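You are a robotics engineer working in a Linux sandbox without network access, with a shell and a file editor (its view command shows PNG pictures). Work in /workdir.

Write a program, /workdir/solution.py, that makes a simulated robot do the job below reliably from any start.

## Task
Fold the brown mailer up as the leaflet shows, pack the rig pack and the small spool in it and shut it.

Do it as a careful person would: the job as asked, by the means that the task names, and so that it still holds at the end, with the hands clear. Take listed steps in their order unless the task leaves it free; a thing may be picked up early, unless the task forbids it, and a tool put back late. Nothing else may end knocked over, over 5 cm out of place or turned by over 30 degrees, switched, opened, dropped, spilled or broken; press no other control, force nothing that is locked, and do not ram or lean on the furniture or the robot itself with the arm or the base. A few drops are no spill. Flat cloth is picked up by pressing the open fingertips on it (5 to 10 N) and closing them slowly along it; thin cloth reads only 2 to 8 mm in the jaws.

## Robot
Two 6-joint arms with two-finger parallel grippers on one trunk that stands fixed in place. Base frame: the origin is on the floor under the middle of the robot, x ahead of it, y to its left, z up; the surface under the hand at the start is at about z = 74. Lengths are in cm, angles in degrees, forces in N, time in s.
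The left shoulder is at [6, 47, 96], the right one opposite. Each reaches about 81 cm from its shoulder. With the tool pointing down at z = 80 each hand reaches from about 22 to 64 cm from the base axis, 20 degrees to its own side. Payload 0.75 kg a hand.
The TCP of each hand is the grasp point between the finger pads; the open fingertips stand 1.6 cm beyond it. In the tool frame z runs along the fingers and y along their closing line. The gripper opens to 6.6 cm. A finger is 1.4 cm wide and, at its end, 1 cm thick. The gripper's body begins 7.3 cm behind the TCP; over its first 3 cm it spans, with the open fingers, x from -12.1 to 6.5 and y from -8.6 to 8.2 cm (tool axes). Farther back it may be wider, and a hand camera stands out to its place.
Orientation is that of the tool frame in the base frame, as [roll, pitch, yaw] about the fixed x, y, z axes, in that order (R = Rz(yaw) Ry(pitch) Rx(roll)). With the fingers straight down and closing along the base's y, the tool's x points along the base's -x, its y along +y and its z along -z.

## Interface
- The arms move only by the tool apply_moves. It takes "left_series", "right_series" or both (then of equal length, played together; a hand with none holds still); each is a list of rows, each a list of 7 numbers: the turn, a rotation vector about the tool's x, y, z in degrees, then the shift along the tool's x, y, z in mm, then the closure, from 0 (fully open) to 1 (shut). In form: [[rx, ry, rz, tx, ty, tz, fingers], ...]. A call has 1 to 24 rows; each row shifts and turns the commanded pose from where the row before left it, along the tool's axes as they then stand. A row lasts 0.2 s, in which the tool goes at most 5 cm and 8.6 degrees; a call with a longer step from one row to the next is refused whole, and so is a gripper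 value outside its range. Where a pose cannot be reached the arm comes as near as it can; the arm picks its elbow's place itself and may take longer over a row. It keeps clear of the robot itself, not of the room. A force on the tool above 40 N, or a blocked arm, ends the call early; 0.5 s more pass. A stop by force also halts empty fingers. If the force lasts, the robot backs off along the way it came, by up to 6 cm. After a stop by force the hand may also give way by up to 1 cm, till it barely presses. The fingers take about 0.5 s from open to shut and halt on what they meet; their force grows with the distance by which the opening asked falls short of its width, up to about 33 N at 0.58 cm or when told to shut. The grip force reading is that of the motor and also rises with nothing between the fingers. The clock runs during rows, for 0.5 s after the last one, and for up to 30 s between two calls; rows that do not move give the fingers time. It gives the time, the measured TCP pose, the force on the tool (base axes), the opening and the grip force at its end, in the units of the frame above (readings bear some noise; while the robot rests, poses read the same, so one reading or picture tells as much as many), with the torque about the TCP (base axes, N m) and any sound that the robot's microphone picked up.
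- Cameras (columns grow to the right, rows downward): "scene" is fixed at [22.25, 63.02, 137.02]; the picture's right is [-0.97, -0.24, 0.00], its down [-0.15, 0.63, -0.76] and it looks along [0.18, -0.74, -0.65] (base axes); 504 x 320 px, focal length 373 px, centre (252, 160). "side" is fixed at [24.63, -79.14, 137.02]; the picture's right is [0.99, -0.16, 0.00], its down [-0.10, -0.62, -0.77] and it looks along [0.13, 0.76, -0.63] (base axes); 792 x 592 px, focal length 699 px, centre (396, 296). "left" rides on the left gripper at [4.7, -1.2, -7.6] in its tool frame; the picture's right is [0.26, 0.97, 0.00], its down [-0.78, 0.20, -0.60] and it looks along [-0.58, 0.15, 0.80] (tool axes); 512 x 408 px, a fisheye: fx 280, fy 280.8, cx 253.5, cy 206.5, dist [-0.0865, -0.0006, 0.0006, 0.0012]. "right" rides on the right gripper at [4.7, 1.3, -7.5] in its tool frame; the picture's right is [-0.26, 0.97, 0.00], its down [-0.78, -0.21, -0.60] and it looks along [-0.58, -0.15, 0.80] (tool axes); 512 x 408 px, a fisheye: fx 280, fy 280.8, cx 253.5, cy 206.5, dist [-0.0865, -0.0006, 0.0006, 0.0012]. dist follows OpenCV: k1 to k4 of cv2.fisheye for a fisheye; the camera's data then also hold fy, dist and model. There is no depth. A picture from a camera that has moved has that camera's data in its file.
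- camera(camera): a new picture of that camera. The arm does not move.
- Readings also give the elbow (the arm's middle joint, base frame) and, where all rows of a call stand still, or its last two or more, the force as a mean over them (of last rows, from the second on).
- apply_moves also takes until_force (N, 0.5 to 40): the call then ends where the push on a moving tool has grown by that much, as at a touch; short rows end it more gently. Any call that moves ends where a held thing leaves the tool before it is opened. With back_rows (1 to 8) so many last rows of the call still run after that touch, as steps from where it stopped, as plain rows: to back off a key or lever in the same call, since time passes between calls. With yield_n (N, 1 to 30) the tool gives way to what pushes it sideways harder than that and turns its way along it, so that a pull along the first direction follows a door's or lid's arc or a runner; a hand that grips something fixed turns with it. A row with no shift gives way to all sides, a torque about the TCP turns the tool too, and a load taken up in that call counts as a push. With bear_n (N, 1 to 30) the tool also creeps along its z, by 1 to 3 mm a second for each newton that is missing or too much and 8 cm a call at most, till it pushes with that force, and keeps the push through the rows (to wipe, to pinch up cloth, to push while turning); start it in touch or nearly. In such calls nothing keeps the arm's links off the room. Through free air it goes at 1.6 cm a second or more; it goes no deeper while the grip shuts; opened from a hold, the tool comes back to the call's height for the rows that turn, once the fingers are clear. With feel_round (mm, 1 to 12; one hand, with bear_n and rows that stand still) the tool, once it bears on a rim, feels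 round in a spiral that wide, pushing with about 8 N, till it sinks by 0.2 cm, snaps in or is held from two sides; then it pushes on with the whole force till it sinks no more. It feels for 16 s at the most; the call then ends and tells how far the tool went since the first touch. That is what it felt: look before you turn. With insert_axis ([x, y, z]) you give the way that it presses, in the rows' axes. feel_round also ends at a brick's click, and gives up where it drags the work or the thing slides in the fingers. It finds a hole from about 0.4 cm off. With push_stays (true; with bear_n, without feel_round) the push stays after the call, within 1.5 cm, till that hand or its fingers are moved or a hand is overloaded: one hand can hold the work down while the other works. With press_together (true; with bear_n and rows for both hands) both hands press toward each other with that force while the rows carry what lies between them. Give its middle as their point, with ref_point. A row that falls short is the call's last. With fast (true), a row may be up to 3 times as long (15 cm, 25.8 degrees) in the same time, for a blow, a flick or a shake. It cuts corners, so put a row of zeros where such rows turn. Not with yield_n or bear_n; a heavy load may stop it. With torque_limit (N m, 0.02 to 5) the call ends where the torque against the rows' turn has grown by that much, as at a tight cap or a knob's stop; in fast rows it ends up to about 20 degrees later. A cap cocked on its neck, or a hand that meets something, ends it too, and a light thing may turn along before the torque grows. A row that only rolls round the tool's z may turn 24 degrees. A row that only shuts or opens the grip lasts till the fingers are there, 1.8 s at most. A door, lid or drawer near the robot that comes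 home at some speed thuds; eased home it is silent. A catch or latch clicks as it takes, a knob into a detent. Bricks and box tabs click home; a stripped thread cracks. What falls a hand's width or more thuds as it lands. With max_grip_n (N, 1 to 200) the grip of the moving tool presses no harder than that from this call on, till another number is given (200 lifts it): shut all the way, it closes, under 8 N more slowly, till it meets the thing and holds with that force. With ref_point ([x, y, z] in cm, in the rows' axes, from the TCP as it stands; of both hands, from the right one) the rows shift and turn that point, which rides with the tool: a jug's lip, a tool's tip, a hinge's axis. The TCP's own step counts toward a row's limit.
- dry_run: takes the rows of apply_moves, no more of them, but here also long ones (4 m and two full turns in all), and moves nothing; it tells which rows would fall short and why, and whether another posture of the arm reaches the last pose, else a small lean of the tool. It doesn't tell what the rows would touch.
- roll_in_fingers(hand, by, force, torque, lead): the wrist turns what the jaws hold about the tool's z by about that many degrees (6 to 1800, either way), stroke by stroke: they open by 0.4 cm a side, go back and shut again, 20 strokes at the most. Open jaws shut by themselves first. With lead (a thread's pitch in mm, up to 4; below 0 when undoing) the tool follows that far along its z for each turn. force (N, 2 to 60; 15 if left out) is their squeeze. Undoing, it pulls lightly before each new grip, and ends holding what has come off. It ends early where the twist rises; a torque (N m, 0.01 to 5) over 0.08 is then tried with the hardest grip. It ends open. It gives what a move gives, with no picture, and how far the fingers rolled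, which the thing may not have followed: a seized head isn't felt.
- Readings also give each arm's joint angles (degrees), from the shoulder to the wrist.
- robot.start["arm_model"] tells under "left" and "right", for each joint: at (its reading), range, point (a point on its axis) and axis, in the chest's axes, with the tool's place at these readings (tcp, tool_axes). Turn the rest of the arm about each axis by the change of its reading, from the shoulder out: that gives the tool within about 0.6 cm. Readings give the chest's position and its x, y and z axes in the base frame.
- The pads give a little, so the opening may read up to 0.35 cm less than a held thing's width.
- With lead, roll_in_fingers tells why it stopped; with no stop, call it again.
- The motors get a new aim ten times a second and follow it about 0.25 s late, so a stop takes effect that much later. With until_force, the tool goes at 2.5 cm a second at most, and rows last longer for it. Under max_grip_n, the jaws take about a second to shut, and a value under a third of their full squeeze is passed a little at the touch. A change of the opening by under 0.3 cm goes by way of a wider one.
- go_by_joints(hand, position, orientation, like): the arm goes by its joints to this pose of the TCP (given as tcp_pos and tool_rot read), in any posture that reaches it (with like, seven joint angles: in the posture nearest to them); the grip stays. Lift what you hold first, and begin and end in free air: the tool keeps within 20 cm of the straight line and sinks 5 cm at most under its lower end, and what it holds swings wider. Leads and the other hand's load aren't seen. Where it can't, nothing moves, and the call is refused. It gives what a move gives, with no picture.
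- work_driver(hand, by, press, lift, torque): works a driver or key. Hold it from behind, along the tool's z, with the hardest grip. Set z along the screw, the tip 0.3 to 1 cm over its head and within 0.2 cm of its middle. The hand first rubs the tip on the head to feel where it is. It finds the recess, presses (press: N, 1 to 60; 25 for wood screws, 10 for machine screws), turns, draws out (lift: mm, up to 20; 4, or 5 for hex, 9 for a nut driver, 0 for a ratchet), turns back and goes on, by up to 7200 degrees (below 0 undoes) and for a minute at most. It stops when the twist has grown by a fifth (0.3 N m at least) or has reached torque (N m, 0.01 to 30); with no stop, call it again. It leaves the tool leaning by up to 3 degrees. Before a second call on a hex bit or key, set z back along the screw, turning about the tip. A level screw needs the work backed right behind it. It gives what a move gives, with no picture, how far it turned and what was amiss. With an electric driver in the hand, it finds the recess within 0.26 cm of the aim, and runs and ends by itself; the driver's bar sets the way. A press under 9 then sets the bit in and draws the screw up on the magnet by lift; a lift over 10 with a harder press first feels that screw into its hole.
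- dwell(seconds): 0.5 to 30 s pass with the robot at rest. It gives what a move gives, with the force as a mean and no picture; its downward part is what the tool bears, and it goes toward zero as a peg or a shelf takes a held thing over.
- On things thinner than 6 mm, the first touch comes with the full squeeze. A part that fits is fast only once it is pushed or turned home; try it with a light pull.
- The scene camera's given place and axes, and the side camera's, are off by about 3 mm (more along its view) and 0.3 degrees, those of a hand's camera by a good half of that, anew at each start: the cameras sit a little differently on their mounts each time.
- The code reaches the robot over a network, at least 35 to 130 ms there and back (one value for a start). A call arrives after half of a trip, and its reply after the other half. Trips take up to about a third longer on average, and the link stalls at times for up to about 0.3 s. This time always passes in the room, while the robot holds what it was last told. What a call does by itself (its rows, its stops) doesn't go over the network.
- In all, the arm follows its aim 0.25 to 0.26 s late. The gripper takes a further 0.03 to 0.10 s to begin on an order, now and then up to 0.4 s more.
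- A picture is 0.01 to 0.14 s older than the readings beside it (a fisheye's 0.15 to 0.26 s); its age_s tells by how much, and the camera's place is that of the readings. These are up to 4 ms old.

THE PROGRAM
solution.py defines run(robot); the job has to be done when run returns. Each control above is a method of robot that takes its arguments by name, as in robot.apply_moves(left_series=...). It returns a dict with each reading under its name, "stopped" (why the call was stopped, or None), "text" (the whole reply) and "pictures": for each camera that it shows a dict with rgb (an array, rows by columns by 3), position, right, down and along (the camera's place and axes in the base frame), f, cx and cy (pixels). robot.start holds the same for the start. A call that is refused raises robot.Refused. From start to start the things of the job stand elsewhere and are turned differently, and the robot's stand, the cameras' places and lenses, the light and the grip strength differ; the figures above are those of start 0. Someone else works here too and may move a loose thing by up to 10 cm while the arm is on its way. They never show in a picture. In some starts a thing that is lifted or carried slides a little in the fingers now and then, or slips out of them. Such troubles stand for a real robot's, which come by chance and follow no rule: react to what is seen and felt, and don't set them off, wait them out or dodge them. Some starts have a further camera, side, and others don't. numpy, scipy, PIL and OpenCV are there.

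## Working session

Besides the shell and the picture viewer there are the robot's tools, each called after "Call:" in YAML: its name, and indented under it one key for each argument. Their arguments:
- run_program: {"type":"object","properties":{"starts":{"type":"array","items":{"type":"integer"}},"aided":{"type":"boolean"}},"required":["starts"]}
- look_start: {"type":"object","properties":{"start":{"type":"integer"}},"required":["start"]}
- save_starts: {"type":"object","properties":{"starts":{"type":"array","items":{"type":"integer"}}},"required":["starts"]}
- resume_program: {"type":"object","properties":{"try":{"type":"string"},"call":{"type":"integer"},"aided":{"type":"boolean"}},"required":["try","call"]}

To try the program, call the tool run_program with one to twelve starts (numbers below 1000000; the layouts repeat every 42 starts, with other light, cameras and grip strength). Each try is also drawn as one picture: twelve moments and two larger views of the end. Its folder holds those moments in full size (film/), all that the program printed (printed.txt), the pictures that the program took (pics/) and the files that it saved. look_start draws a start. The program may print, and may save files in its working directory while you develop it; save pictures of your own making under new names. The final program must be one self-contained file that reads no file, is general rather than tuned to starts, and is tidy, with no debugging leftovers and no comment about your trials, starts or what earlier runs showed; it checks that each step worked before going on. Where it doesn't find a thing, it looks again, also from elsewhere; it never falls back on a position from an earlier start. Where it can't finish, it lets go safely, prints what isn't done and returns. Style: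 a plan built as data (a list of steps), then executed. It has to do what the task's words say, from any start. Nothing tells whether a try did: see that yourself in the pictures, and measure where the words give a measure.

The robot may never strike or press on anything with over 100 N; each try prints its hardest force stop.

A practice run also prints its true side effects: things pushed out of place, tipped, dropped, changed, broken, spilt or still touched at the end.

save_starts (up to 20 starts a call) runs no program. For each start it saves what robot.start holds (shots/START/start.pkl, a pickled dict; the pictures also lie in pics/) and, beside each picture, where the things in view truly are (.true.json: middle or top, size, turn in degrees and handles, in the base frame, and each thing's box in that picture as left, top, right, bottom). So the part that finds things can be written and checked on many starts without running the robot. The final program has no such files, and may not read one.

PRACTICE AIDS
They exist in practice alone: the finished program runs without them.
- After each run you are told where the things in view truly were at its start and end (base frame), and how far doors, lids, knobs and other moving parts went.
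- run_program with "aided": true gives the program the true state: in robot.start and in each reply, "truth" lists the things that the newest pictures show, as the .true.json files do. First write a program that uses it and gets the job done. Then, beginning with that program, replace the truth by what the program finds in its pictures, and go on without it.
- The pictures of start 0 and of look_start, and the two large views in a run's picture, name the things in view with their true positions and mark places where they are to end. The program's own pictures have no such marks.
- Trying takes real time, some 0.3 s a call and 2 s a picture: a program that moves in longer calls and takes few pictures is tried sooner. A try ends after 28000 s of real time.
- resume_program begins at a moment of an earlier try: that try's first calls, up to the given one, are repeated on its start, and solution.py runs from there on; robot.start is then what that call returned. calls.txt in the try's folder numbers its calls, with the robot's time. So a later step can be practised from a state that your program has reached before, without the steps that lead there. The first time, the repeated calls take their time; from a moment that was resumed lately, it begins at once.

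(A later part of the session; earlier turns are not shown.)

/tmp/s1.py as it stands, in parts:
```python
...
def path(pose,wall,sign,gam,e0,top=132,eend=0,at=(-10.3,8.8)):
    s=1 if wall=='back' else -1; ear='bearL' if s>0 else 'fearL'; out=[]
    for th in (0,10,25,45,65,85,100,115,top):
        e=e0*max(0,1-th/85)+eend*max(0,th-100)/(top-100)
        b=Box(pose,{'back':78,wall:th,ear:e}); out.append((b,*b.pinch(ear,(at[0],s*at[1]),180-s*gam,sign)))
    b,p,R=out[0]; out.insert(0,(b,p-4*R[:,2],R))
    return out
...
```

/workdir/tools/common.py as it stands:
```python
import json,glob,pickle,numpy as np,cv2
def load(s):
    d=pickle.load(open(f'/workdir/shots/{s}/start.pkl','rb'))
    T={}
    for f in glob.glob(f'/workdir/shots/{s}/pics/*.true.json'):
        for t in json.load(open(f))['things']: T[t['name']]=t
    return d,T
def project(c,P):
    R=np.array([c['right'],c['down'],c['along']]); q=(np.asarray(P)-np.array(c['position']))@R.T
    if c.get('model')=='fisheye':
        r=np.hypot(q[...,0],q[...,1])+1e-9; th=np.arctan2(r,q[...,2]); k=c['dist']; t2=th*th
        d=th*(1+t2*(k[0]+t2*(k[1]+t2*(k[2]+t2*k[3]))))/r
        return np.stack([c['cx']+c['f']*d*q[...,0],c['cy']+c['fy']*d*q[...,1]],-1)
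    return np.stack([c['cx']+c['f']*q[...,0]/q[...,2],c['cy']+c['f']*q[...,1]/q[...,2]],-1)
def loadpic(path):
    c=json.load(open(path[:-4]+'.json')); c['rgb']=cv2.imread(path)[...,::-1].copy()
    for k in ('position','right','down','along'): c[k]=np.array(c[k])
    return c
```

View /workdir/view/a.png

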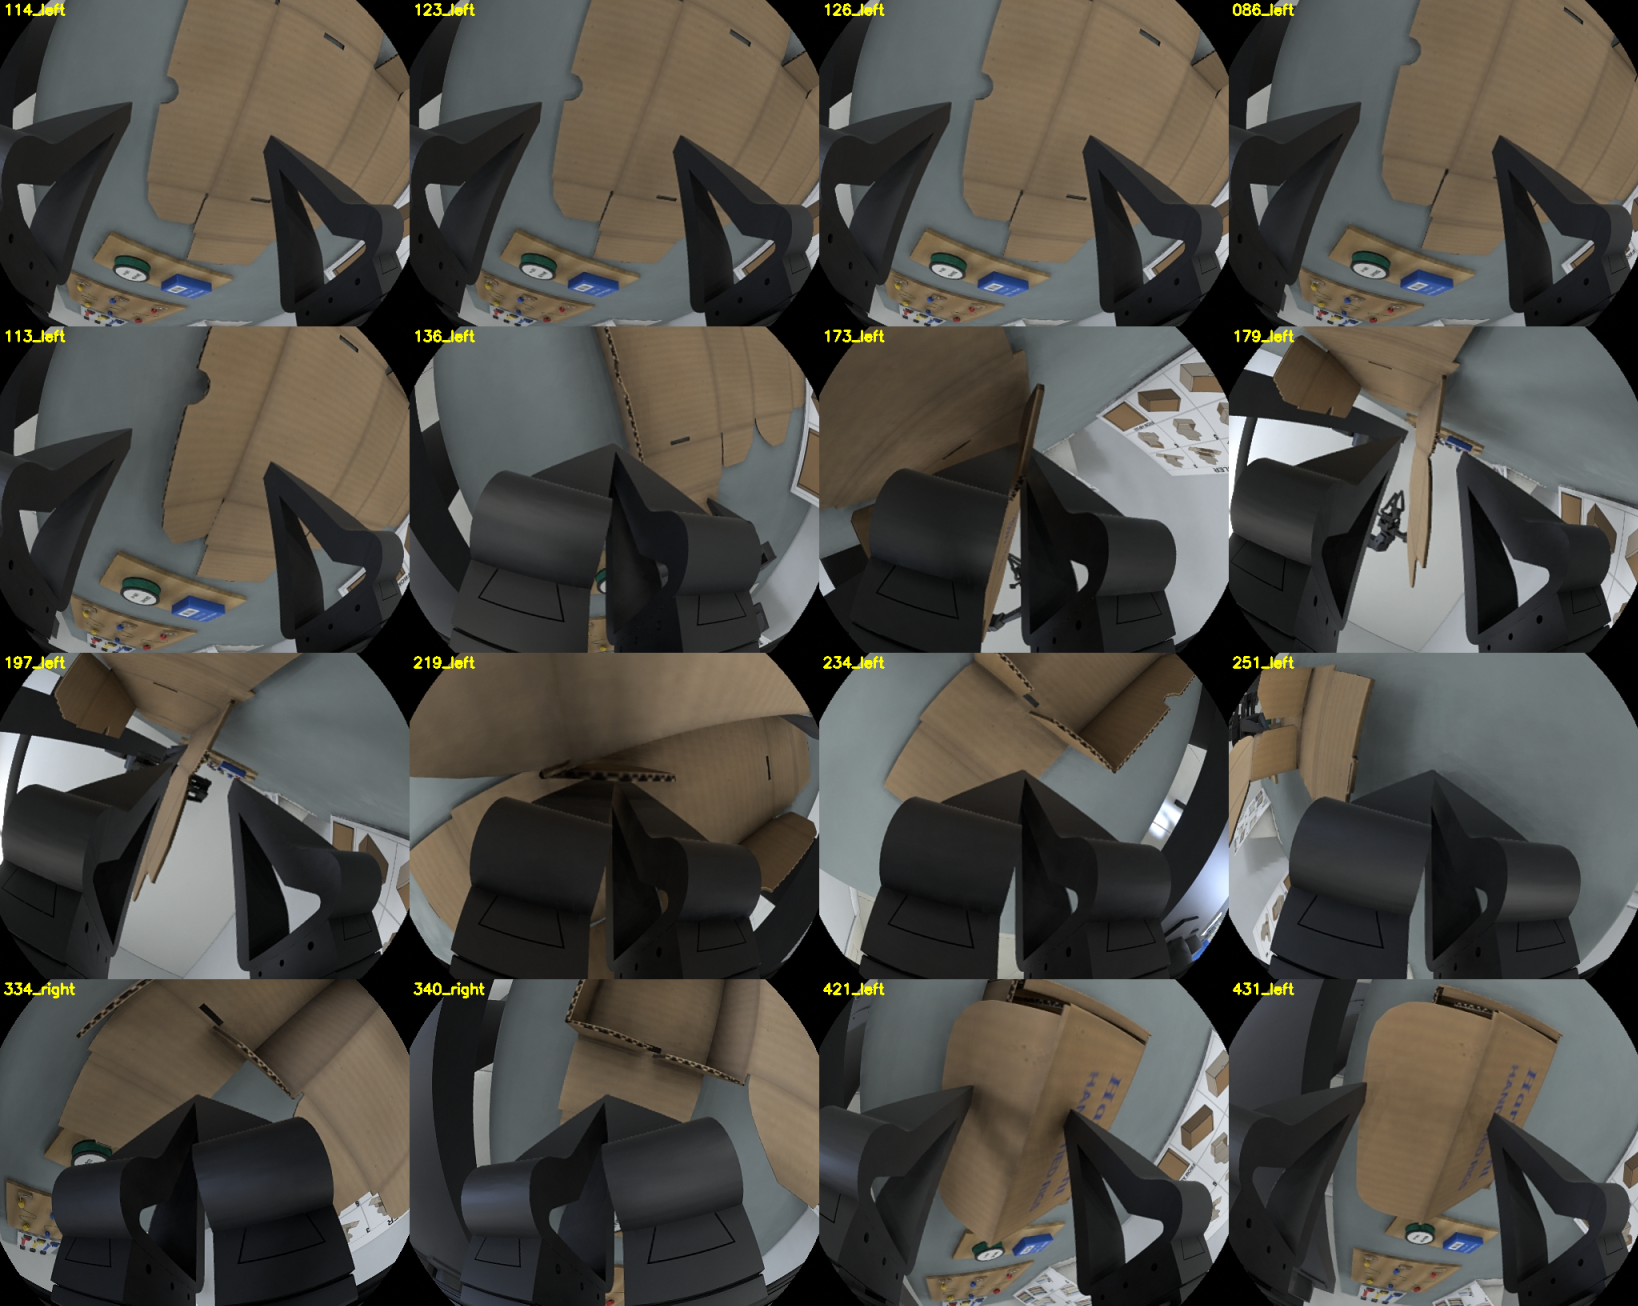

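```bash
cd /workdir; python - <<'E'
import sys; sys.path.insert(0,'tools')
from common import *
from collections import Counter
C=Counter(); sz={}
for s in range(42):
    d,T=load(s)
    for n,t in T.items():
        if 'mailer ' not in n or 'leaflet' in n: C[n]+=1; sz.setdefault(n,set()).add(tuple(t.get('size',())))
for n,c in C.most_common(): print(n,c,list(sz[n])[:3])
print(d.keys()); print({k:(v if k!='rgb' else v.shape) for k,v in d['pictures']['left'].items()})
print([ (s,np.round(load(s)[0]['left_tcp_pos']),np.round(load(s)[0]['right_tcp_pos'])) for s in (0,1,2,16,27,41)])
E
python tools/top.py view/a.png 27 16 33 36 41 23 9 3 11 37 40 5 12 19 4 22 2 17
```

```text
brown mailer 42 [(17.6, 10.3, 0.3)]
rig pack 42 [(5.0, 6.5, 1.7)]
small spool 42 [(5.4, 5.4, 1.7)]
order board 24 [(10.0, 20.0, 0.9)]
yellow beaded hook 8 [(6.7, 3.3, 1.4)]
blue beaded hook 7 [(6.7, 3.3, 1.4)]
red beaded hook 6 [(6.7, 3.3, 1.4)]
blue lead weight 2 [(4.5, 1.8, 1.6)]
yellow lead weight 2 [(4.5, 1.8, 1.6)]
rig keeper 2 [(33.0, 18.0, 2.7)]
red lead weight 2 [(4.5, 1.8, 1.6)]
mailer leaflet 1 [(42.0, 19.3, 26.5)]
blue rig braid 1 [()]
rig parts board 1 [(32.0, 28.0, 1.5)]
dict_keys(['stopped', 'text', 'time', 'left_tcp_pos', 'left_tool_rot', 'left_ft_force', 'left_torque', 'left_grip_width', 'left_finger_force', 'left_joint angles', 'left_elbow', 'right_tcp_pos', 'right_tool_rot', 'right_ft_force', 'right_torque', 'right_grip_width', 'right_finger_force', 'right_joint angles', 'right_elbow', 'chest position', 'chest axes', 'pictures', 'arm_model'])
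{'position': array([ 41.32,  35.4 , 111.29]), 'right': array([-0.255 ,  0.967 ,  0.0066]), 'down': array([0.7825, 0.2022, 0.5889]), 'along': array([ 0.5681,  0.1554, -0.8082]), 'f': 280.0, 'cx': 253.5, 'cy': 206.5, 'fy': 280.8, 'dist': array([-0.0865, -0.0006,  0.0006,  0.0012]), 'model': 'fisheye', 'age_s': 0.221, 'rgb': (408, 512, 3)}
[(0, array([ 35.,   6., 102.]), array([ 43., -41., 104.])), (1, array([ 33.,  13., 103.]), array([ 27., -11., 108.])), (2, array([34.,  9., 98.]), array([ 35., -23., 108.])), (16, array([36., 39., 99.]), array([ 29.,  -1., 107.])), (27, array([45., 29., 97.]), array([ 35., -70., 105.])), (41, array([ 46.,  37., 104.]), array([ 38., -63.,  94.]))]
```

View /workdir/view/a.png

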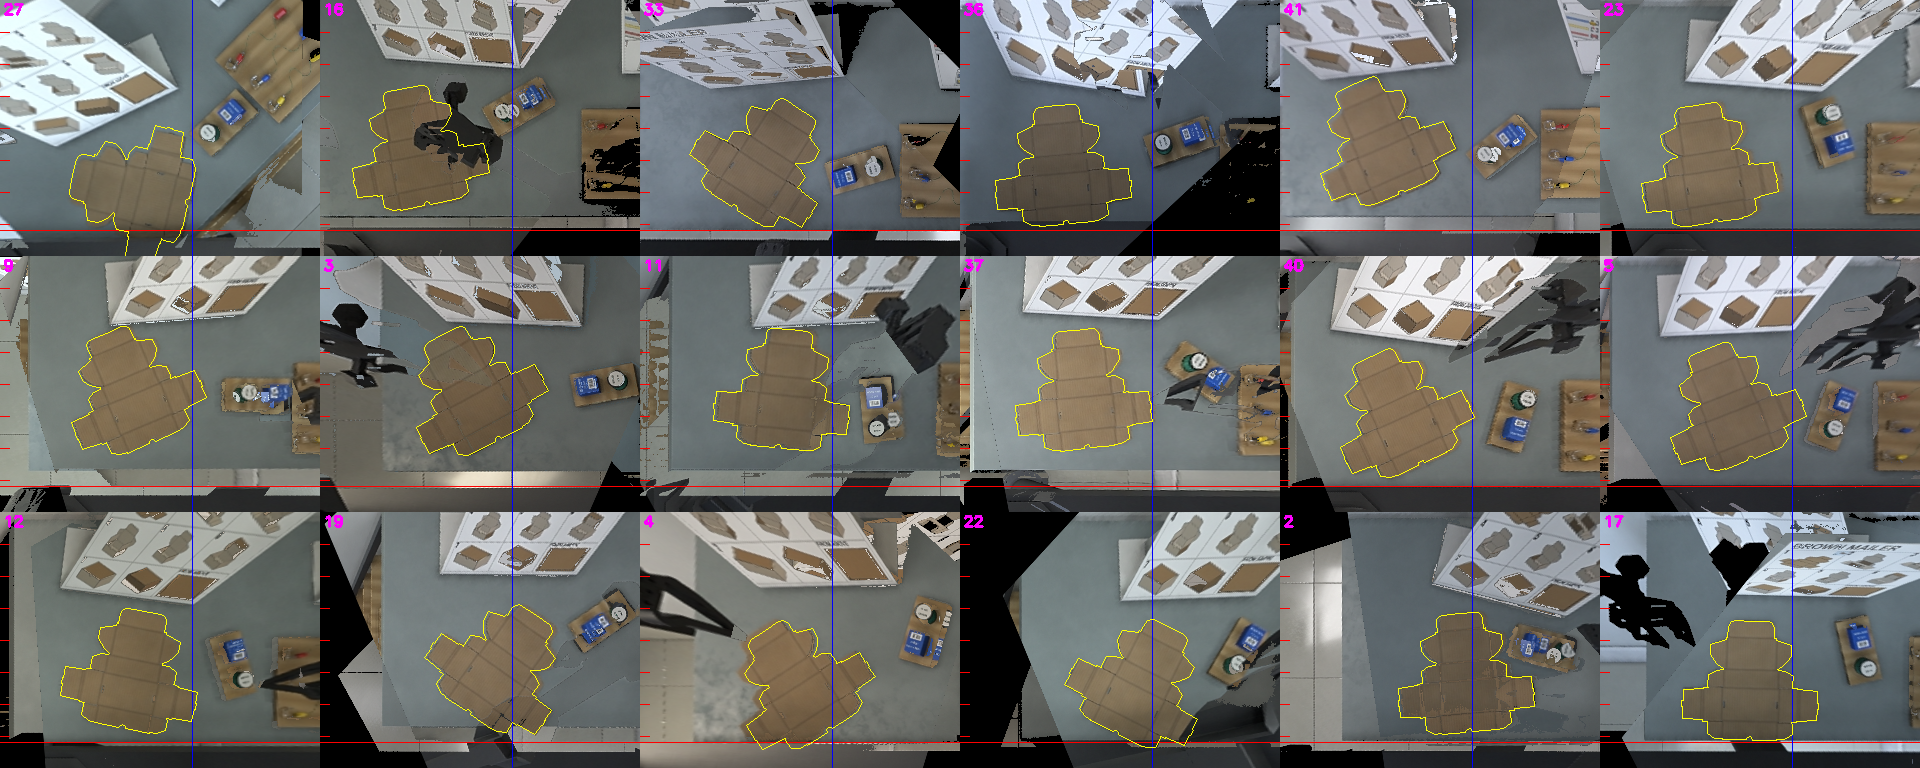

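```bash
cd /workdir; for r in 056 057 058 059 060 061 062 064 067 068; do echo "== $r"; grep -v '^\.\.\.\.' runs/${r}_start13/printed.txt | grep -v '^ *\[\|^[0-9]* \[\|want' | cut -c1-150 | head -48; done
```

```text
== 056
CHECKPOINT s13 call 29
  choice (7.6, 180, 41, 0) False (np.float64(2.7), 'joints')
up 53 [-0.2 -0.1  0.1] w4.5/9 [-8 -5 20] bearL=52 [ 37.4  14.5 -76. ] 
left 56 [ 0.2 -0.   0. ] w6.5/0 [ 1  0 -2] bearL=22 [ 37.8  13.3 -77. ] 
  choice (7.6, 180, 41, 0) False (np.float64(2.1), 'joints')
up 64 [-0.3 -0.1 -0.2] w4.3/0 [-8 -3 16] bearL=80 [ 37.8  13.4 -76. ] 
left 66 [ 0.  -0.2 -0. ] w6.6/0 [ 0  0 -2] bearL=38 [ 38.1  12.8 -77. ] 
  choice (7.6, 180, 41, 0) False (np.float64(1.6), 'joints')
up 74 [-0.4 -0.1 -0. ] w4.2/0 [-10  -5  17] bearL=92 [ 38.1  13.  -77. ] 
left 77 [ 0.1 -0.1  0.1] w6.6/0 [ 0 -1 -1] bearL=45 [ 38.4  12.1 -77. ] 
  choice (0, 0, 41, 0) False (np.float64(3.3), 'joints')
up 88 [ 0.  -0.8 -0.2] w4.5/0 [-2 -8 17]  [ 38.   11.9 -77. ] 
left 91 [ 0.  -0.1  0.1] w6.6/0 [ 0  0 -2]  [ 38.8  12.  -77. ] 
  choice (0, 0, 41, 0) False (np.float64(3.1), 'joints')
up 99 [-0.  -0.7 -0.2] w4.5/0 [-2 -8 17]  [ 38.4  11.8 -77. ] 
left 102 [-0.1 -0.1 -0.1] w6.6/0 [-1  0 -3]  [ 39.1  11.8 -77. ] 
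  choice (0, 0, 41, 0) False (np.float64(3.0), 'joints')
up 110 [ 0.  -0.9 -0.1] w4.4/0 [-2 -9 18]  [ 38.8  11.7 -77. ] 
left 112 [-0.1 -0.2 -0.1] w6.6/0 [ 0  0 -2]  [ 39.4  11.7 -77. ] 
  choice (0, 0, 41, 0) False (np.float64(2.9), 'joints')
up 120 [ 0.  -0.8 -0.1] w4.5/0 [-3 -9 18]  [ 39.2  11.6 -77. ] 
left 123 [ 0.  -0.1  0.1] w6.6/0 [-1  0 -2]  [ 39.8  11.6 -76. ] 
  choice (0, 0, 41, 0) False (np.float64(2.8), 'joints')
up 131 [ 0.  -0.9 -0. ] w4.8/0 [-2 -8 18]  [ 39.6  11.5 -77. ] 
left 134 [ 0.  -0.1 -0. ] w6.6/0 [-1  0 -2]  [ 40.2  11.5 -76. ] 
  choice (0, 0, 41, 0) False (np.float64(2.6), 'joints')
up 142 [ 0.  -0.8 -0. ] w4.5/0 [-2 -7 19]  [ 39.8  11.3 -77. ] 
left 145 [0.  0.1 0. ] w6.6/0 [ 0  0 -1]  [ 40.4  11.3 -77. ] 
STUCK ratchet
== 057
  choice (3, 0, 41, 0) False (np.float64(2.3), 'joints')
   !! ['stopped in row 2 (left hand): the force on the tool passed its limit at 40 N (the readings are from after the stop); the commanded pose is now
STUCK stopped in row 2 (left hand): the force on the tool passed its limit at 40 N (the readings are from after the stop); the commanded pose is now t
== 058
  choice (3, 0, 41, 0) False (np.float64(2.3), 'joints')
down 86 [-0.  -0.1  0.3] w6.6/0 [ 0 -1 15]  [ 38.5  12.2 -77. ] 
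squeeze 87 [-0.  -0.6  0.2] w5.6/10 [-3 -5 17]  [ 38.4  12.1 -77. ] 
up 90 [ 0.1 -0.6 -0.1] w4.6/0 [-1 -8 16]  [ 38.6  12.1 -78. ] 
left 93 [-0. -0. -0.] w6.6/0 [-1  0 -2]  [ 39.1  12.1 -77. ] 
  choice (3, 0, 41, 0) False (np.float64(2.1), 'joints')
down 97 [-0.  -0.1  0.3] w6.6/0 [ 0  0 15]  [ 39.1  12.1 -77. ] 
squeeze 98 [ 0.  -0.6  0.3] w5.7/10 [ 0 -3 14]  [ 38.9  12.1 -77. ] 
   !! ['stopped in row 9 (left hand): the force on the tool passed its limit at 40 N (the readings are from after the stop); the commanded pose is now
left 102 [-0.8 -0.6 -2.6] w5.2/0 [ 0  0 -2] front=10 [ 39.1  12.1 -77. ] 
  choice (3, 0, 41, 0) False (np.float64(2.1), 'joints')
down 107 [-0.1 -0.2  0.2] w6.6/0 [-1 -1 14]  [ 39.1  12.1 -77. ] 
squeeze 108 [-0.1 -0.7  0.2] w5.7/8 [-5 -5 17]  [ 38.8  12.  -78. ] 
   !! ['stopped in row 9 (left hand): the force on the tool passed its limit at 40 N (the readings are from after the stop); the commanded pose is now
left 111 [-0.9 -0.4 -2.5] w5.4/0 [-1 -1 -2] front=16 [ 39.1  12.  -78. ] 
  choice (3, 0, 41, 0) False (np.float64(2.0), 'joints')
down 116 [-0.1 -0.2  0.3] w6.6/0 [-1  0 15]  [ 39.1  12.  -78. ] 
squeeze 117 [-0.1 -0.6  0.2] w5.7/9 [-5 -6 17]  [ 38.8  11.9 -78. ] 
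up 120 [ 0.  -0.6  0.2] w5.0/9 [-6 -9 18] front=64 [ 38.9  11.9 -78. ] 
left 123 [-0.  -0.  -0.1] w6.6/0 [ 0  0 -2] front=30 [ 40.1  12.1 -78. ] 
  choice (3, 0, 41, 0) False (np.float64(1.5), 'joints')
down 128 [ 0.  -0.1  0.3] w6.6/0 [-1  0 21]  [ 40.1  12.1 -78. ] 
squeeze 129 [ 0.1 -0.7  0.2] w5.6/7 [-2 -4 15]  [ 39.8  11.9 -78. ] 
up 131 [ 0.1 -0.7 -0.1] w4.5/0 [-3 -8 16] front=83 [ 39.8  11.9 -78. ] 
left 134 [-0.  -0.1  0.1] w6.6/0 [ 0  0 -2] front=40 [ 40.6  12.1 -78. ] 
CALL 45
  choice (15, 90) False (1.8, 'arm')
  tight travel -0.9338581999658551
pressed 143 [ 0.1 -0.3  0.1] w6.5/0 [ 2 -4 20]  [ 40.6  12.1 -78. ] 
  choice 60 False (2.7, 'arm')
over 157 [ 0.2 -0.2  0.5] w0.0/16 [ 0 -6 16] fearL=-32 front=150 fearR=-32 [ 40.7  12.1 -78. ] 
left 161 [-0.  -0.  -0.2] w0.0/16 [-1  0 -2] fearL=-14 front=88 fearR=-14 [ 40.7  12.1 -78. ] 
CALL 59
  choice (58, -10.9, 22, 1) False (np.float64(-6.2), 'joints')
STUCK no room
== 059
  choice (180, -1) False (0.7, 'table')
fork 178 [-0.  -0.1  0.2] w2.7/0 [-2 -3  1]  [ 40.6  12.8 -77. ] 
shut 180 [0.2 0.  0.2] w0.2/21 [ 0 -1  0] bearL=59 [ 40.6  12.7 -77. ] 
carried 187 [ 0.  -0.1 -0.2] w2.8/0 [ 1  2 -2] bearL=46 [ 37.   19.1 -80. ] 
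  choice (58, -10.9, 22, -1) True (0.5, 'table')
fork 198 [ 0.2 -0.   0.1] w2.1/0 [0 1 1]  [ 37.   19.1 -80. ] 
shut 200 [0.1 0.1 0.3] w0.2/21 [-1 -1 -2] bearL=58 [ 37.2  19.2 -80. ] TILT 1
over 212 [0.1 0.2 0.2] w0.2/21 [ 1  1 -2] back=133 bearL=-11 [ 38.   19.2 -75. ] TILT 1
left 219 [-0.1  0.1  0.3] w2.8/0 [ 1 -1 -2] back=73 bearL=5 [  35.2   17.1 -107. ] 
CALL 33
  choice (30, 1) True (1.9, 'table')
Traceback (most recent call last):
  File "solution.py", line 8, in run
    j.hold_back(); j.recline(); j.ear('bearL'); j.ear('fearL'); j.nudge(); print('CALL',j.rig.calls); j.side('L')
    ~~~~~~~~~~~^^
  File "/workdir/job.py", line 182, in hold_back
    fork,shut,lead=options[s.start(a,{k:v[0]+v[2][-1:] for k,v in options.items()},('back','bearR','lid','wingR'))]
                           ~~~~~~~^^^^^^^^^^^^^^^^^^^^^^^^^^^^^^^^^^^^^^^^^^^^^^^^^^^^^^^^^^^^^^^^^^^^^^^^^^^^^^^^
  File "/workdir/job.py", line 69, in start
    s.travel(a,q,options[key][0].get('grip')); return key
    ~~~~~~~~^^^^^^^^^^^^^^^^^^^^^^^^^^^^^^^^^
  File "/workdir/job.py", line 88, in travel
  File "/workdir/core.py", line 110, in jumpq
    s.take(s.robot.go_by_joints(hand=a.name,position=pc.tolist(),orientation=Rot.from_matrix(Rc).as_euler('xyz',degrees=True).tolist(),like=np.insert(
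           ~~~~~~~~~~~~~~~~~~~~^^^^^^^^^^^^^^^^^^^^^^^^^^^^^^^^^^^^^^^^^^^^^^^^^^^^^^^^^^^^^^^^^^^^^^^^^^^^^^^^^^^^^^^^^^^^^^^^^^^^^^^^^^^^^^^^^^^^^^^
Refused: it found no way there; nothing moved
== 060
  choice (30, 1) True (1.9, 'table')
fork 229 [-0.  -0.2  0.2] w3.3/0 [ 3 -1  1]  [  35.    17.4 -109. ] 
shut 231 [-0.1 -0.1  0.1] w0.3/21 [ 2 -1  2]  [  34.9   17.4 -109. ] 
hold 233 [-0.1  0.1  0.1] w0.3/22 [-5  2 12] back=90 fearR=-13 [  35.2   17.3 -109. ] 
  choice (270, 210) False (6.0, 'arm')
over 249 [ 0.1 -0.1  0.1] w0.0/17 [-1 -5  1] back=88 lid=-66 tuck=-3 wingR=32 [  35.5   17.3 -112. ] 
left 251 [ 0.1 -0.1 -0.1] w0.0/16 [ 0  0 -2] lid=-44 wingR=24 [  35.3   17.3 -110. ] 
  choice ((215, 25), 330) False (2.2, 'table')
over 278 [-0.1  0.1 -0. ] w0.0/16 [ 0 -4  0] bearL=157 back=90 lid=-42 [  35.1   17.2 -109. ] 
left 281 [ 0.1  0.3 -0.1] w0.0/16 [ 1  3 -2] bearL=90 [  35.1   17.2 -109. ] 
  choice ((180, 15), 300) False (2.2, 'front')
over 301 [-0.   0.   0.2] w0.0/16 [ 0  3 -1] fearL=141 front=77 [  35.    17.2 -109. ] 
left 304 [ 0.   0.1 -0.1] w0.0/16 [ 0  0 -2] fearL=81 [  35.    17.2 -109. ] 
  choice 240 False (1.9, 'robot')
over 312 [-0.2 -0.1 -0. ] w0.0/16 [-3 -6  4] front=93 [  35.1   17.2 -109. ] 
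left 314 [ 0.2 -0.1 -0.2] w0.0/16 [ 0  1 -1] front=88 tuck=-1 [  35.1   17.2 -109. ] 
CALL 59
  choice (-0.4, 180, 8) False (1.9, 'wingL')
raised 324 [ 0.  -0.  -0.2] w0.2/21 [-3  1 -3] back=86 outerR=3 [  35.    17.5 -109. ] TILT 6
75.5
lowered 327 [0.  0.  0.1] w0.2/21 [-1 -1 13] innerL=4 topL=4 outerL=8 back=90 lid=-40 outerR=1 [  35.    17.2 -109. ] 
side 19 331 [-0.1  0.1  0.2] w5.6/0 [-1  2  3] innerL=12 topL=73 outerL=90 fearL=90 front=84 wingR=22 [  34.9   17.2 -109. ] 
side 27 333 [0.1 0.3 0.2] w4.1/1 [ 0 -2  3] innerL=35 topL=95 outerL=88 [  35.    17.2 -109. ] 
side 99 336 [0.6 0.3 0.6] w2.1/20 [ 4 -5 22] innerL=63 outerL=90 [  35.    17.2 -109. ] 
squeeze 338 [0.6 0.3 0.6] w2.1/20 [ 4 -3 18]  [  35.    17.2 -109. ] 
down 340 [0.6 0.3 1.3] w2.1/20 [  1 -11  32]  [  35.    17.2 -109. ] 
open 342 [0.3 0.2 0.4] w3.1/2 [4 0 6] topL=98 [  35.1   17.2 -110. ] 
left 343 [-0.2  0.1 -0.1] w3.0/0 [-1  0 -2] innerL=35 topL=56 outerL=51 fearL=83 [  35.1   17.3 -110. ] 
== 061
resumed 317 [-0.3 -0.6 -1.2] w0.0/17 [ 0  0 -3] wingR=23 back=90 lid=-40 front=88 fearR=-13 fearL=81 bearL=89 [  35.1   17.2 -109. ] 
  choice (-0.4, 180, 8) False (1.9, 'lid')
raised 326 [ 0.1  0.  -0.2] w0.3/22 [-4  1 -2] outerR=3 back=86 [  35.2   17.3 -109. ] TILT 6
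lowered 328 [0.1 0.  0. ] w0.3/21 [-3  0 12] outerR=1 back=90 innerL=4 topL=5 outerL=9 [  35.1   17.1 -109. ] 
side 19 333 [-0.   0.2  0.1] w5.5/0 [-1  1  4] front=84 fearL=90 innerL=12 topL=72 outerL=90 [  35.    17.1 -109. ] 
side 27 335 [0.2 0.3 0.2] w4.0/0 [ 0 -3  4] innerL=36 topL=94 outerL=88 [  35.    17.1 -109. ] 
low 336 [0.1 0.1 0.3] w3.8/0 [-1 -3  6] innerL=54 [  35.    17.1 -109. ] 
squeeze 338 [-0.8  0.2  0.1] w0.9/21 [-8  2  1] front=86 innerL=110 topL=70 outerL=90 [  35.   17. -109.] 
tilt 6 339 [0.5 0.1 0.1] w1.3/21 [ 7  5 -2] innerL=108 topL=67 [  35.   17. -109.] 
tilt 12 341 [0.5 0.1 0.2] w1.8/21 [6 1 4] innerL=105 topL=65 [  35.    17.1 -109. ] 
tilt 0 342 [-0.2  0.1  0.1] w0.9/21 [-3 -3  2] innerL=110 topL=70 [  35.    17.1 -109. ] 
tilt -6 344 [0.  0.2 0.1] w1.3/22 [-4 -5  5] innerL=101 topL=79 [  35.    17.1 -109. ] 
tilt 0 346 [0.1 0.1 0.1] w0.9/21 [ 0  2 -2] innerL=104 topL=76 [  35.    17.1 -109. ] 
tilt 8 347 [0.5 0.1 0.1] w1.5/21 [ 7  5 -4] lid=-39 innerL=105 topL=74 [  34.9   17.2 -109. ] 
tilt 0 349 [-0.1  0.1  0.1] w0.9/21 [-2 -4  3] innerL=101 topL=79 [  34.9   17.2 -109. ] 
down 351 [-0.1  0.1  0.3] w0.9/21 [-1 -2 13]  [  34.9   17.2 -109. ] 
open 353 [ 0.1 -0.1 -0. ] w3.0/0 [0 0 2]  [  34.9   17.2 -109. ] 
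left 354 [-0.2  0.1 -0.2] w3.0/0 [-1  0 -1]  [  34.9   17.2 -109. ] 
== 062
resumed 357 [-0.2 -0.7 -1.7] w3.0/0 [ 1  0 -3] topL=79 wingR=23 innerL=100 back=90 outerL=90 fearL=89 bearL=89 lid=-38 fearR=-13 [  34.9   17.2 -109. 
press 8 361 [ 0.1 -0.1  0.2] w0.0/17 [ 0 -1  4] front=86 [  34.9   17.1 -109. ] 
press 16 362 [ 0.1 -0.1  0.1] w0.0/17 [-1  0 10] topL=84 innerL=95 [  34.9   17.1 -109. ] 
press 24 364 [ 0.1 -0.1  0.1] w0.0/17 [ 2  2 15] topL=89 innerL=90 [  34.9   17.1 -110. ] 
press 30 366 [ 0.1 -0.   0.1] w0.0/17 [ 3  2 19] topL=91 innerL=88 [  34.9   17.1 -110. ] 
time: 366.2
left_tcp_pos: [36.95, 26.13, 81.81]
left_tool_ro ['stopped', 'text', 'time', 'chest position', 'chest axes', 'truth']
left 368 [-0.2  0.1 -0.1] w0.0/16 [ 0 -1 -2]  [  34.9   17.1 -109. ] 
free 372 [-0.1  0.2  0.1] w0.0/16 [ 1  0 -1] wingR=15 lid=-37 [  35.2   17.2 -107. ] 
== 064
  choice (-1, 180, 14) False (1.3, 'front')
took 382 [-0.2  0.1 -0. ] w0.9/21 [-2  1  8] front=86 back=90 lid=-36 [  35.3   17.5 -107. ] 
shifted 384 [0.1 0.3 0. ] w0.9/21 [ 1  3 -3] tip=10 [ 32.1  13.1 -90. ] TILT 10
75.6
  choice ((250, 25), 150) False (np.float64(1.1), 'joints')
over 407 [0.1 0.1 0. ] w0.0/17 [ 6 -3  0] bearR=152 [ 32.1  13.3 -89. ] TILT 9
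left 409 [ 0.   0.  -0.2] w0.0/16 [-4  2 -1] bearR=87 [ 32.   13.2 -89. ] TILT 9
  choice ((180, 15), 120) False (1.7, 'robot')
over 433 [ 0.   0.4 -0. ] w0.0/16 [ 6 -1 -1] fearR=153 front=90 [ 31.9  13.2 -91. ] TILT 9
left 436 [-0.1 -0.  -0.1] w0.0/16 [ 0 -1 -2] fearR=88 [ 31.9  13.2 -90. ] TILT 9
MARK ears2 291
  choice (-0.4, 180, 14) False (1.5, 'front')
under 446 [0.1 0.  0.1] w0.0/16 [ 2 -2  1]  [ 32.   13.1 -90. ] TILT 9
side 11 448 [ 0.1  0.  -0.1] w0.0/16 [ 4 -1 -1] topR=8 tip=5 outerR=51 innerR=7 [ 31.6  12.2 -90. ] TILT 5
side 19 450 [0.1 0.1 0.3] w5.6/0 [ 5 -1  3] topR=73 tip=0 bearR=90 fearR=90 outerR=90 innerR=12 [ 31.2  11.2 -89. ] 
side 99 454 [-0.6  0.6  2.4] w3.8/1 [23 -8 19] topR=99 innerL=86 innerR=36 topL=94 [ 31.5  11.7 -88. ] 
squeeze 456 [0.1 0.3 1.9] w2.2/22 [ 24 -12  22] innerR=59 [ 31.7  12.  -87. ] 
centred 456 [-0.6 -0.   1.9] w2.1/21 [ 4 -4 11] topR=97 bearR=92 fearR=92 innerR=62 [ 31.7  12.  -87. ] 
left 459 [-0.2 -0.2 -0.2] w3.0/0 [ 1  0 -1] topR=63 bearR=87 fearR=88 outerR=65 innerR=34 [ 30.8  11.1 -89. ] 
seated 462 [-0.2 -0.1  0.5] w0.0/16 [-3  2 29] topR=73 outerR=38 innerR=51 [ 30.8  11.1 -89. ] 
left 463 [ 0. -0.  0.] w0.0/16 [ 0  0 -2] topR=56 innerR=32 [ 30.8  11.1 -89. ] 
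done 470 [-0.   0.1  0.2] w3.0/0 [ 0  0 -2] topL=92 [ 30.8  11.1 -89. ] 
MARK sides 316
== 067
  choice (-0.4, 180, 14) False (1.5, 'front')
under 446 [0.1 0.  0.1] w0.0/16 [ 3 -2  1]  [ 32.   13.1 -90. ] TILT 9
side 11 448 [ 0.  0. -0.] w0.0/16 [ 3 -2 -1] outerR=51 tip=5 topR=8 innerR=7 [ 31.6  12.1 -90. ] TILT 5
side 19 450 [0.  0.1 0.3] w5.6/0 [ 6 -1  3] outerR=90 bearR=90 tip=0 fearR=90 topR=74 innerR=12 [ 31.2  11.2 -89. ] 
free 453 [-0.1  0.1  0.3] w5.7/0 [ 4 -1  1] innerR=10 [ 31.2  11.3 -89. ] 
low 456 [-0.2  0.1  0.5] w3.8/1 [ 6 -1  4] topR=98 innerR=52 [ 31.3  11.3 -89. ] 
squeeze 457 [-0.1  0.   0.4] w0.9/21 [-4  2  1] topR=70 innerR=110 [ 31.6  11.6 -89. ] 
rocked 460 [-0.2 -0.1  0.3] w0.9/21 [-6  2  0] topR=77 innerR=104 [ 31.6  11.6 -90. ] 
   !! ['heard: click']
seated 465 [ 0.  -0.   0.3] w0.0/17 [ 1  2 25] topR=95 innerR=84 [ 31.6  11.5 -89. ] TILT 1
left 466 [ 0.1  0.1 -0.1] w0.0/17 [ 1  0 -2] lid=-35 [ 31.5  11.4 -89. ] 
MARK box 310
  choice (34, -1) False (np.float64(2.6), 'joints')
fork 476 [-0.1 -0.1  0.1] w4.3/0 [ 2 -4  0]  [ 31.5  11.4 -89. ] 
shut 478 [-0.2  0.1  0.1] w0.3/21 [-1  1  1] wingR=0 [ 31.5  11.4 -88. ] TILT 1
hold 480 [-0.1  0.1  0.1] w0.3/21 [-2  4  6] lid=-9 [ 31.5  11.3 -89. ] 
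  choice (0, 50, 270) False (1.7, 'lid')
over 502 [-0.   0.1  0.1] w0.0/16 [-3 -2  0] wingL=160 [ 31.4  11.2 -89. ] 
left 504 [ 0.   0.  -0.2] w0.0/16 [ 0  3 -2] wingL=92 [ 31.4  11.2 -89. ] 
  choice (180, 55, 270) False (3.1, 'lid')
over 520 [0.3 0.2 0.7] w0.0/16 [0 0 6] tuck=103 lid=-4 [ 30.5  11.2 -87. ] TILT 4
left 522 [0.  0.1 0.1] w0.0/17 [2 3 0] tuck=55 [ 30.5  11.2 -87. ] TILT 4
  choice (115, 1) True (np.float64(2.4), 'joints')
fork 529 [-0.1 -0.2  0.1] w2.9/0 [-2 -2  0]  [ 30.6  11.2 -88. ] TILT 4
shut 531 [0.1 0.5 0.6] w0.2/18 [-6 -1  6] tuck=61 [ 30.7  11.2 -88. ] TILT 4
hold 532 [0.  0.4 0.5] w0.2/18 [ 1  5 12]  [ 30.7  11.2 -88. ] TILT 4
  choice (-20, 65, 90) False (1.8, 'lid')
over 552 [ 0.1  0.2 -0.2] w0.0/17 [ 6 -4  0] tuck=66 wingR=141 lid=-14 [ 30.6  11.3 -87. ] 
left 555 [-0.3  0.  -0.1] w0.0/16 [-2  4 -1] wingR=81 [ 30.6  11.3 -87. ] 
flaps 563 [-0.2 -0.1 -0.1] w2.8/0 [ 2  1 -2] tuck=55 [ 30.2  11.6 -85. ] 
MARK flaps 353
  choice (-2.5, 90) False (3.0, 'robot')
shut 6 571 [0.1 0.  0.2] w4.2/1 [3 1 2] tuck=82 lid=13 [ 30.1  11.4 -85. ] 
      {'lid': 15, 'tuck': 80}
shut 10 572 [0.1 0.4 0.4] w4.3/2 [-1  4  9] tuck=93 lid=26 [ 30.4  11.5 -86. ] 
      {'lid': 30, 'tuck': 93}
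shut 14 574 [0.3 0.6 1.2] w4.5/3 [1 4 7] tuck=112 [ 29.5  11.3 -84. ] 
      {'lid': 42, 'tuck': 105}
   !! ['stopped in row 4 (left hand): the held thing left the tool; the commanded pose is now the measured one']
shut 18 578 [ 0.1 -0.   0.1] w4.4/11 [ 0  0 -2] tuck=127 lid=12 [ 26.2  11.  -85. ] TILT 2
      {'lid': 52, 'tuck': 112}
shut 22 580 [0.2 0.  0.5] w5.1/21 [-1 -1 11] tuck=79 lid=25 [ 25.9  10.9 -83. ] TILT 5
      {'lid': 63, 'tuck': 112}
down 582 [0.2 0.1 0. ] w6.1/0 [-1  1 -1] tuck=76 lid=12 [ 25.5  10.7 -83. ] TILT 1
down 583 [0.3 0.3 0.3] w6.1/2 [-3  0  3] tuck=84 lid=6 [ 25.1  10.7 -83. ] 
down 584 [0.3 0.5 0.8] w6.1/0 [-6 -2 14] tuck=90 lid=0 [ 24.8  10.8 -84. ] TILT 1
down 585 [0.6 0.7 1.5] w6.1/0 [-7  1 27] tuck=92 [ 24.8  10.8 -84. ] TILT 1
pressed 586 [0.6 0.7 1.5] w6.0/0 [-5  0 26]  [ 24.8  10.8 -84. ] TILT 1
== 068
check 466 [ 0.1 -0.1  0. ] w3.0/0 [ 2  1 -2]  [ 31.5  11.4 -89. ] 
  choice (34, -1) False (np.float64(2.6), 'joints')
fork 476 [-0.  -0.1  0.1] w4.3/0 [ 3 -3  1]  [ 31.5  11.4 -89. ] 
shut 478 [-0.2 -0.   0. ] w0.3/21 [1 2 3] wingR=1 [ 31.3  11.3 -88. ] TILT 1
hold 480 [-0.1 -0.1 -0. ] w0.3/21 [-2  1  5] lid=-9 [ 31.3  11.3 -89. ] 
  choice (0, 50, 270) False (1.6, 'lid')
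over 503 [-0.  0.  0.] w0.0/16 [-2 -2  0] wingL=158 [ 31.3  11.2 -89. ] 
left 505 [ 0.   0.  -0.3] w0.0/16 [ 0  2 -1] wingL=91 [ 31.3  11.2 -89. ] 
  choice (180, 55, 270) False (3.1, 'lid')
over 521 [0.3 0.2 0.7] w0.0/16 [0 1 6] tuck=104 lid=-4 [ 30.3  11.2 -87. ] TILT 4
left 523 [-0.   0.   0.1] w0.0/17 [1 3 0] tuck=56 [ 30.5  11.2 -88. ] TILT 4
  choice (115, 1) True (np.float64(2.4), 'joints')
fork 530 [-0.1 -0.2  0.1] w2.9/0 [-2 -2  0]  [ 30.6  11.2 -88. ] TILT 3
shut 536 [0.1 0.3 0.4] w0.4/4 [-5 -1  4] tuck=64 [ 30.7  11.2 -88. ] TILT 4
hold 538 [0.1 0.1 0.2] w0.5/21 [ 2  4 11] tuck=68 [ 30.7  11.2 -88. ] TILT 3
  choice (0, 65, 90) False (1.6, 'lid')
over 558 [ 0.1  0.  -0.2] w0.0/16 [ 8 -6  2] wingR=166 lid=-16 [ 30.4  11.5 -88. ] 
left 560 [-0.4 -0.  -0.2] w0.0/16 [-2  2 -2] wingR=96 [ 30.4  11.5 -88. ] 
flaps 568 [-0.1 -0.1 -0.1] w2.7/0 [ 3  2 -2] tuck=56 [ 30.1  11.8 -86. ] 
MARK flaps 356
  choice (-2.5, 90) False (3.0, 'robot')
shut 6 575 [ 0.2 -0.1  0.2] w4.2/0 [3 3 1] tuck=81 lid=13 [ 30.1  11.6 -86. ] 
      {'lid': 15, 'tuck': 80}
shut 10 576 [0.  0.1 0.1] w4.3/2 [0 0 4] tuck=82 lid=34 [ 30.8  11.7 -88. ] 
      {'lid': 30, 'tuck': 93}
shut 14 578 [0.2 0.1 0.5] w4.3/1 [2 1 2] tuck=84 lid=45 [ 31.1  11.6 -87. ] 
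      {'lid': 42, 'tuck': 105}
shut 18 579 [ 0.2 -0.   0.2] w4.3/2 [ 1 -1  4] tuck=82 lid=58 [ 31.6  11.8 -87. ] 
      {'lid': 52, 'tuck': 112}
shut 22 581 [0.2 0.  0. ] w4.5/1 [ 1 -1  4] tuck=74 lid=70 [ 32.   11.9 -86. ] 
      {'lid': 63, 'tuck': 112}
down 582 [0.2 0.2 0.3] w6.0/0 [-1  0 -1] tuck=63 lid=64 [ 31.5  11.9 -85. ] TILT 1
down 583 [0.2 0.1 0.2] w6.0/0 [-3 -1  3] tuck=56 lid=74 [ 31.3  11.8 -86. ] 
down 584 [0.2 0.  0.2] w6.0/0 [-2 -2  2] lid=83 [ 31.3  11.8 -86. ] 
down 585 [0.3 0.1 0.6] w6.0/0 [-3 -2 17] tuck=33 lid=86 [ 31.3  11.8 -86. ] 
pressed 587 [0.3 0.1 0.5] w5.9/0 [-1 -2 16] tuck=31 [ 31.3  11.8 -86. ] 
left 592 [0.1 0.1 0.2] w6.0/0 [ 0  0 -2] tuck=45 lid=49 [ 30.8  12.  -84. ] 
```

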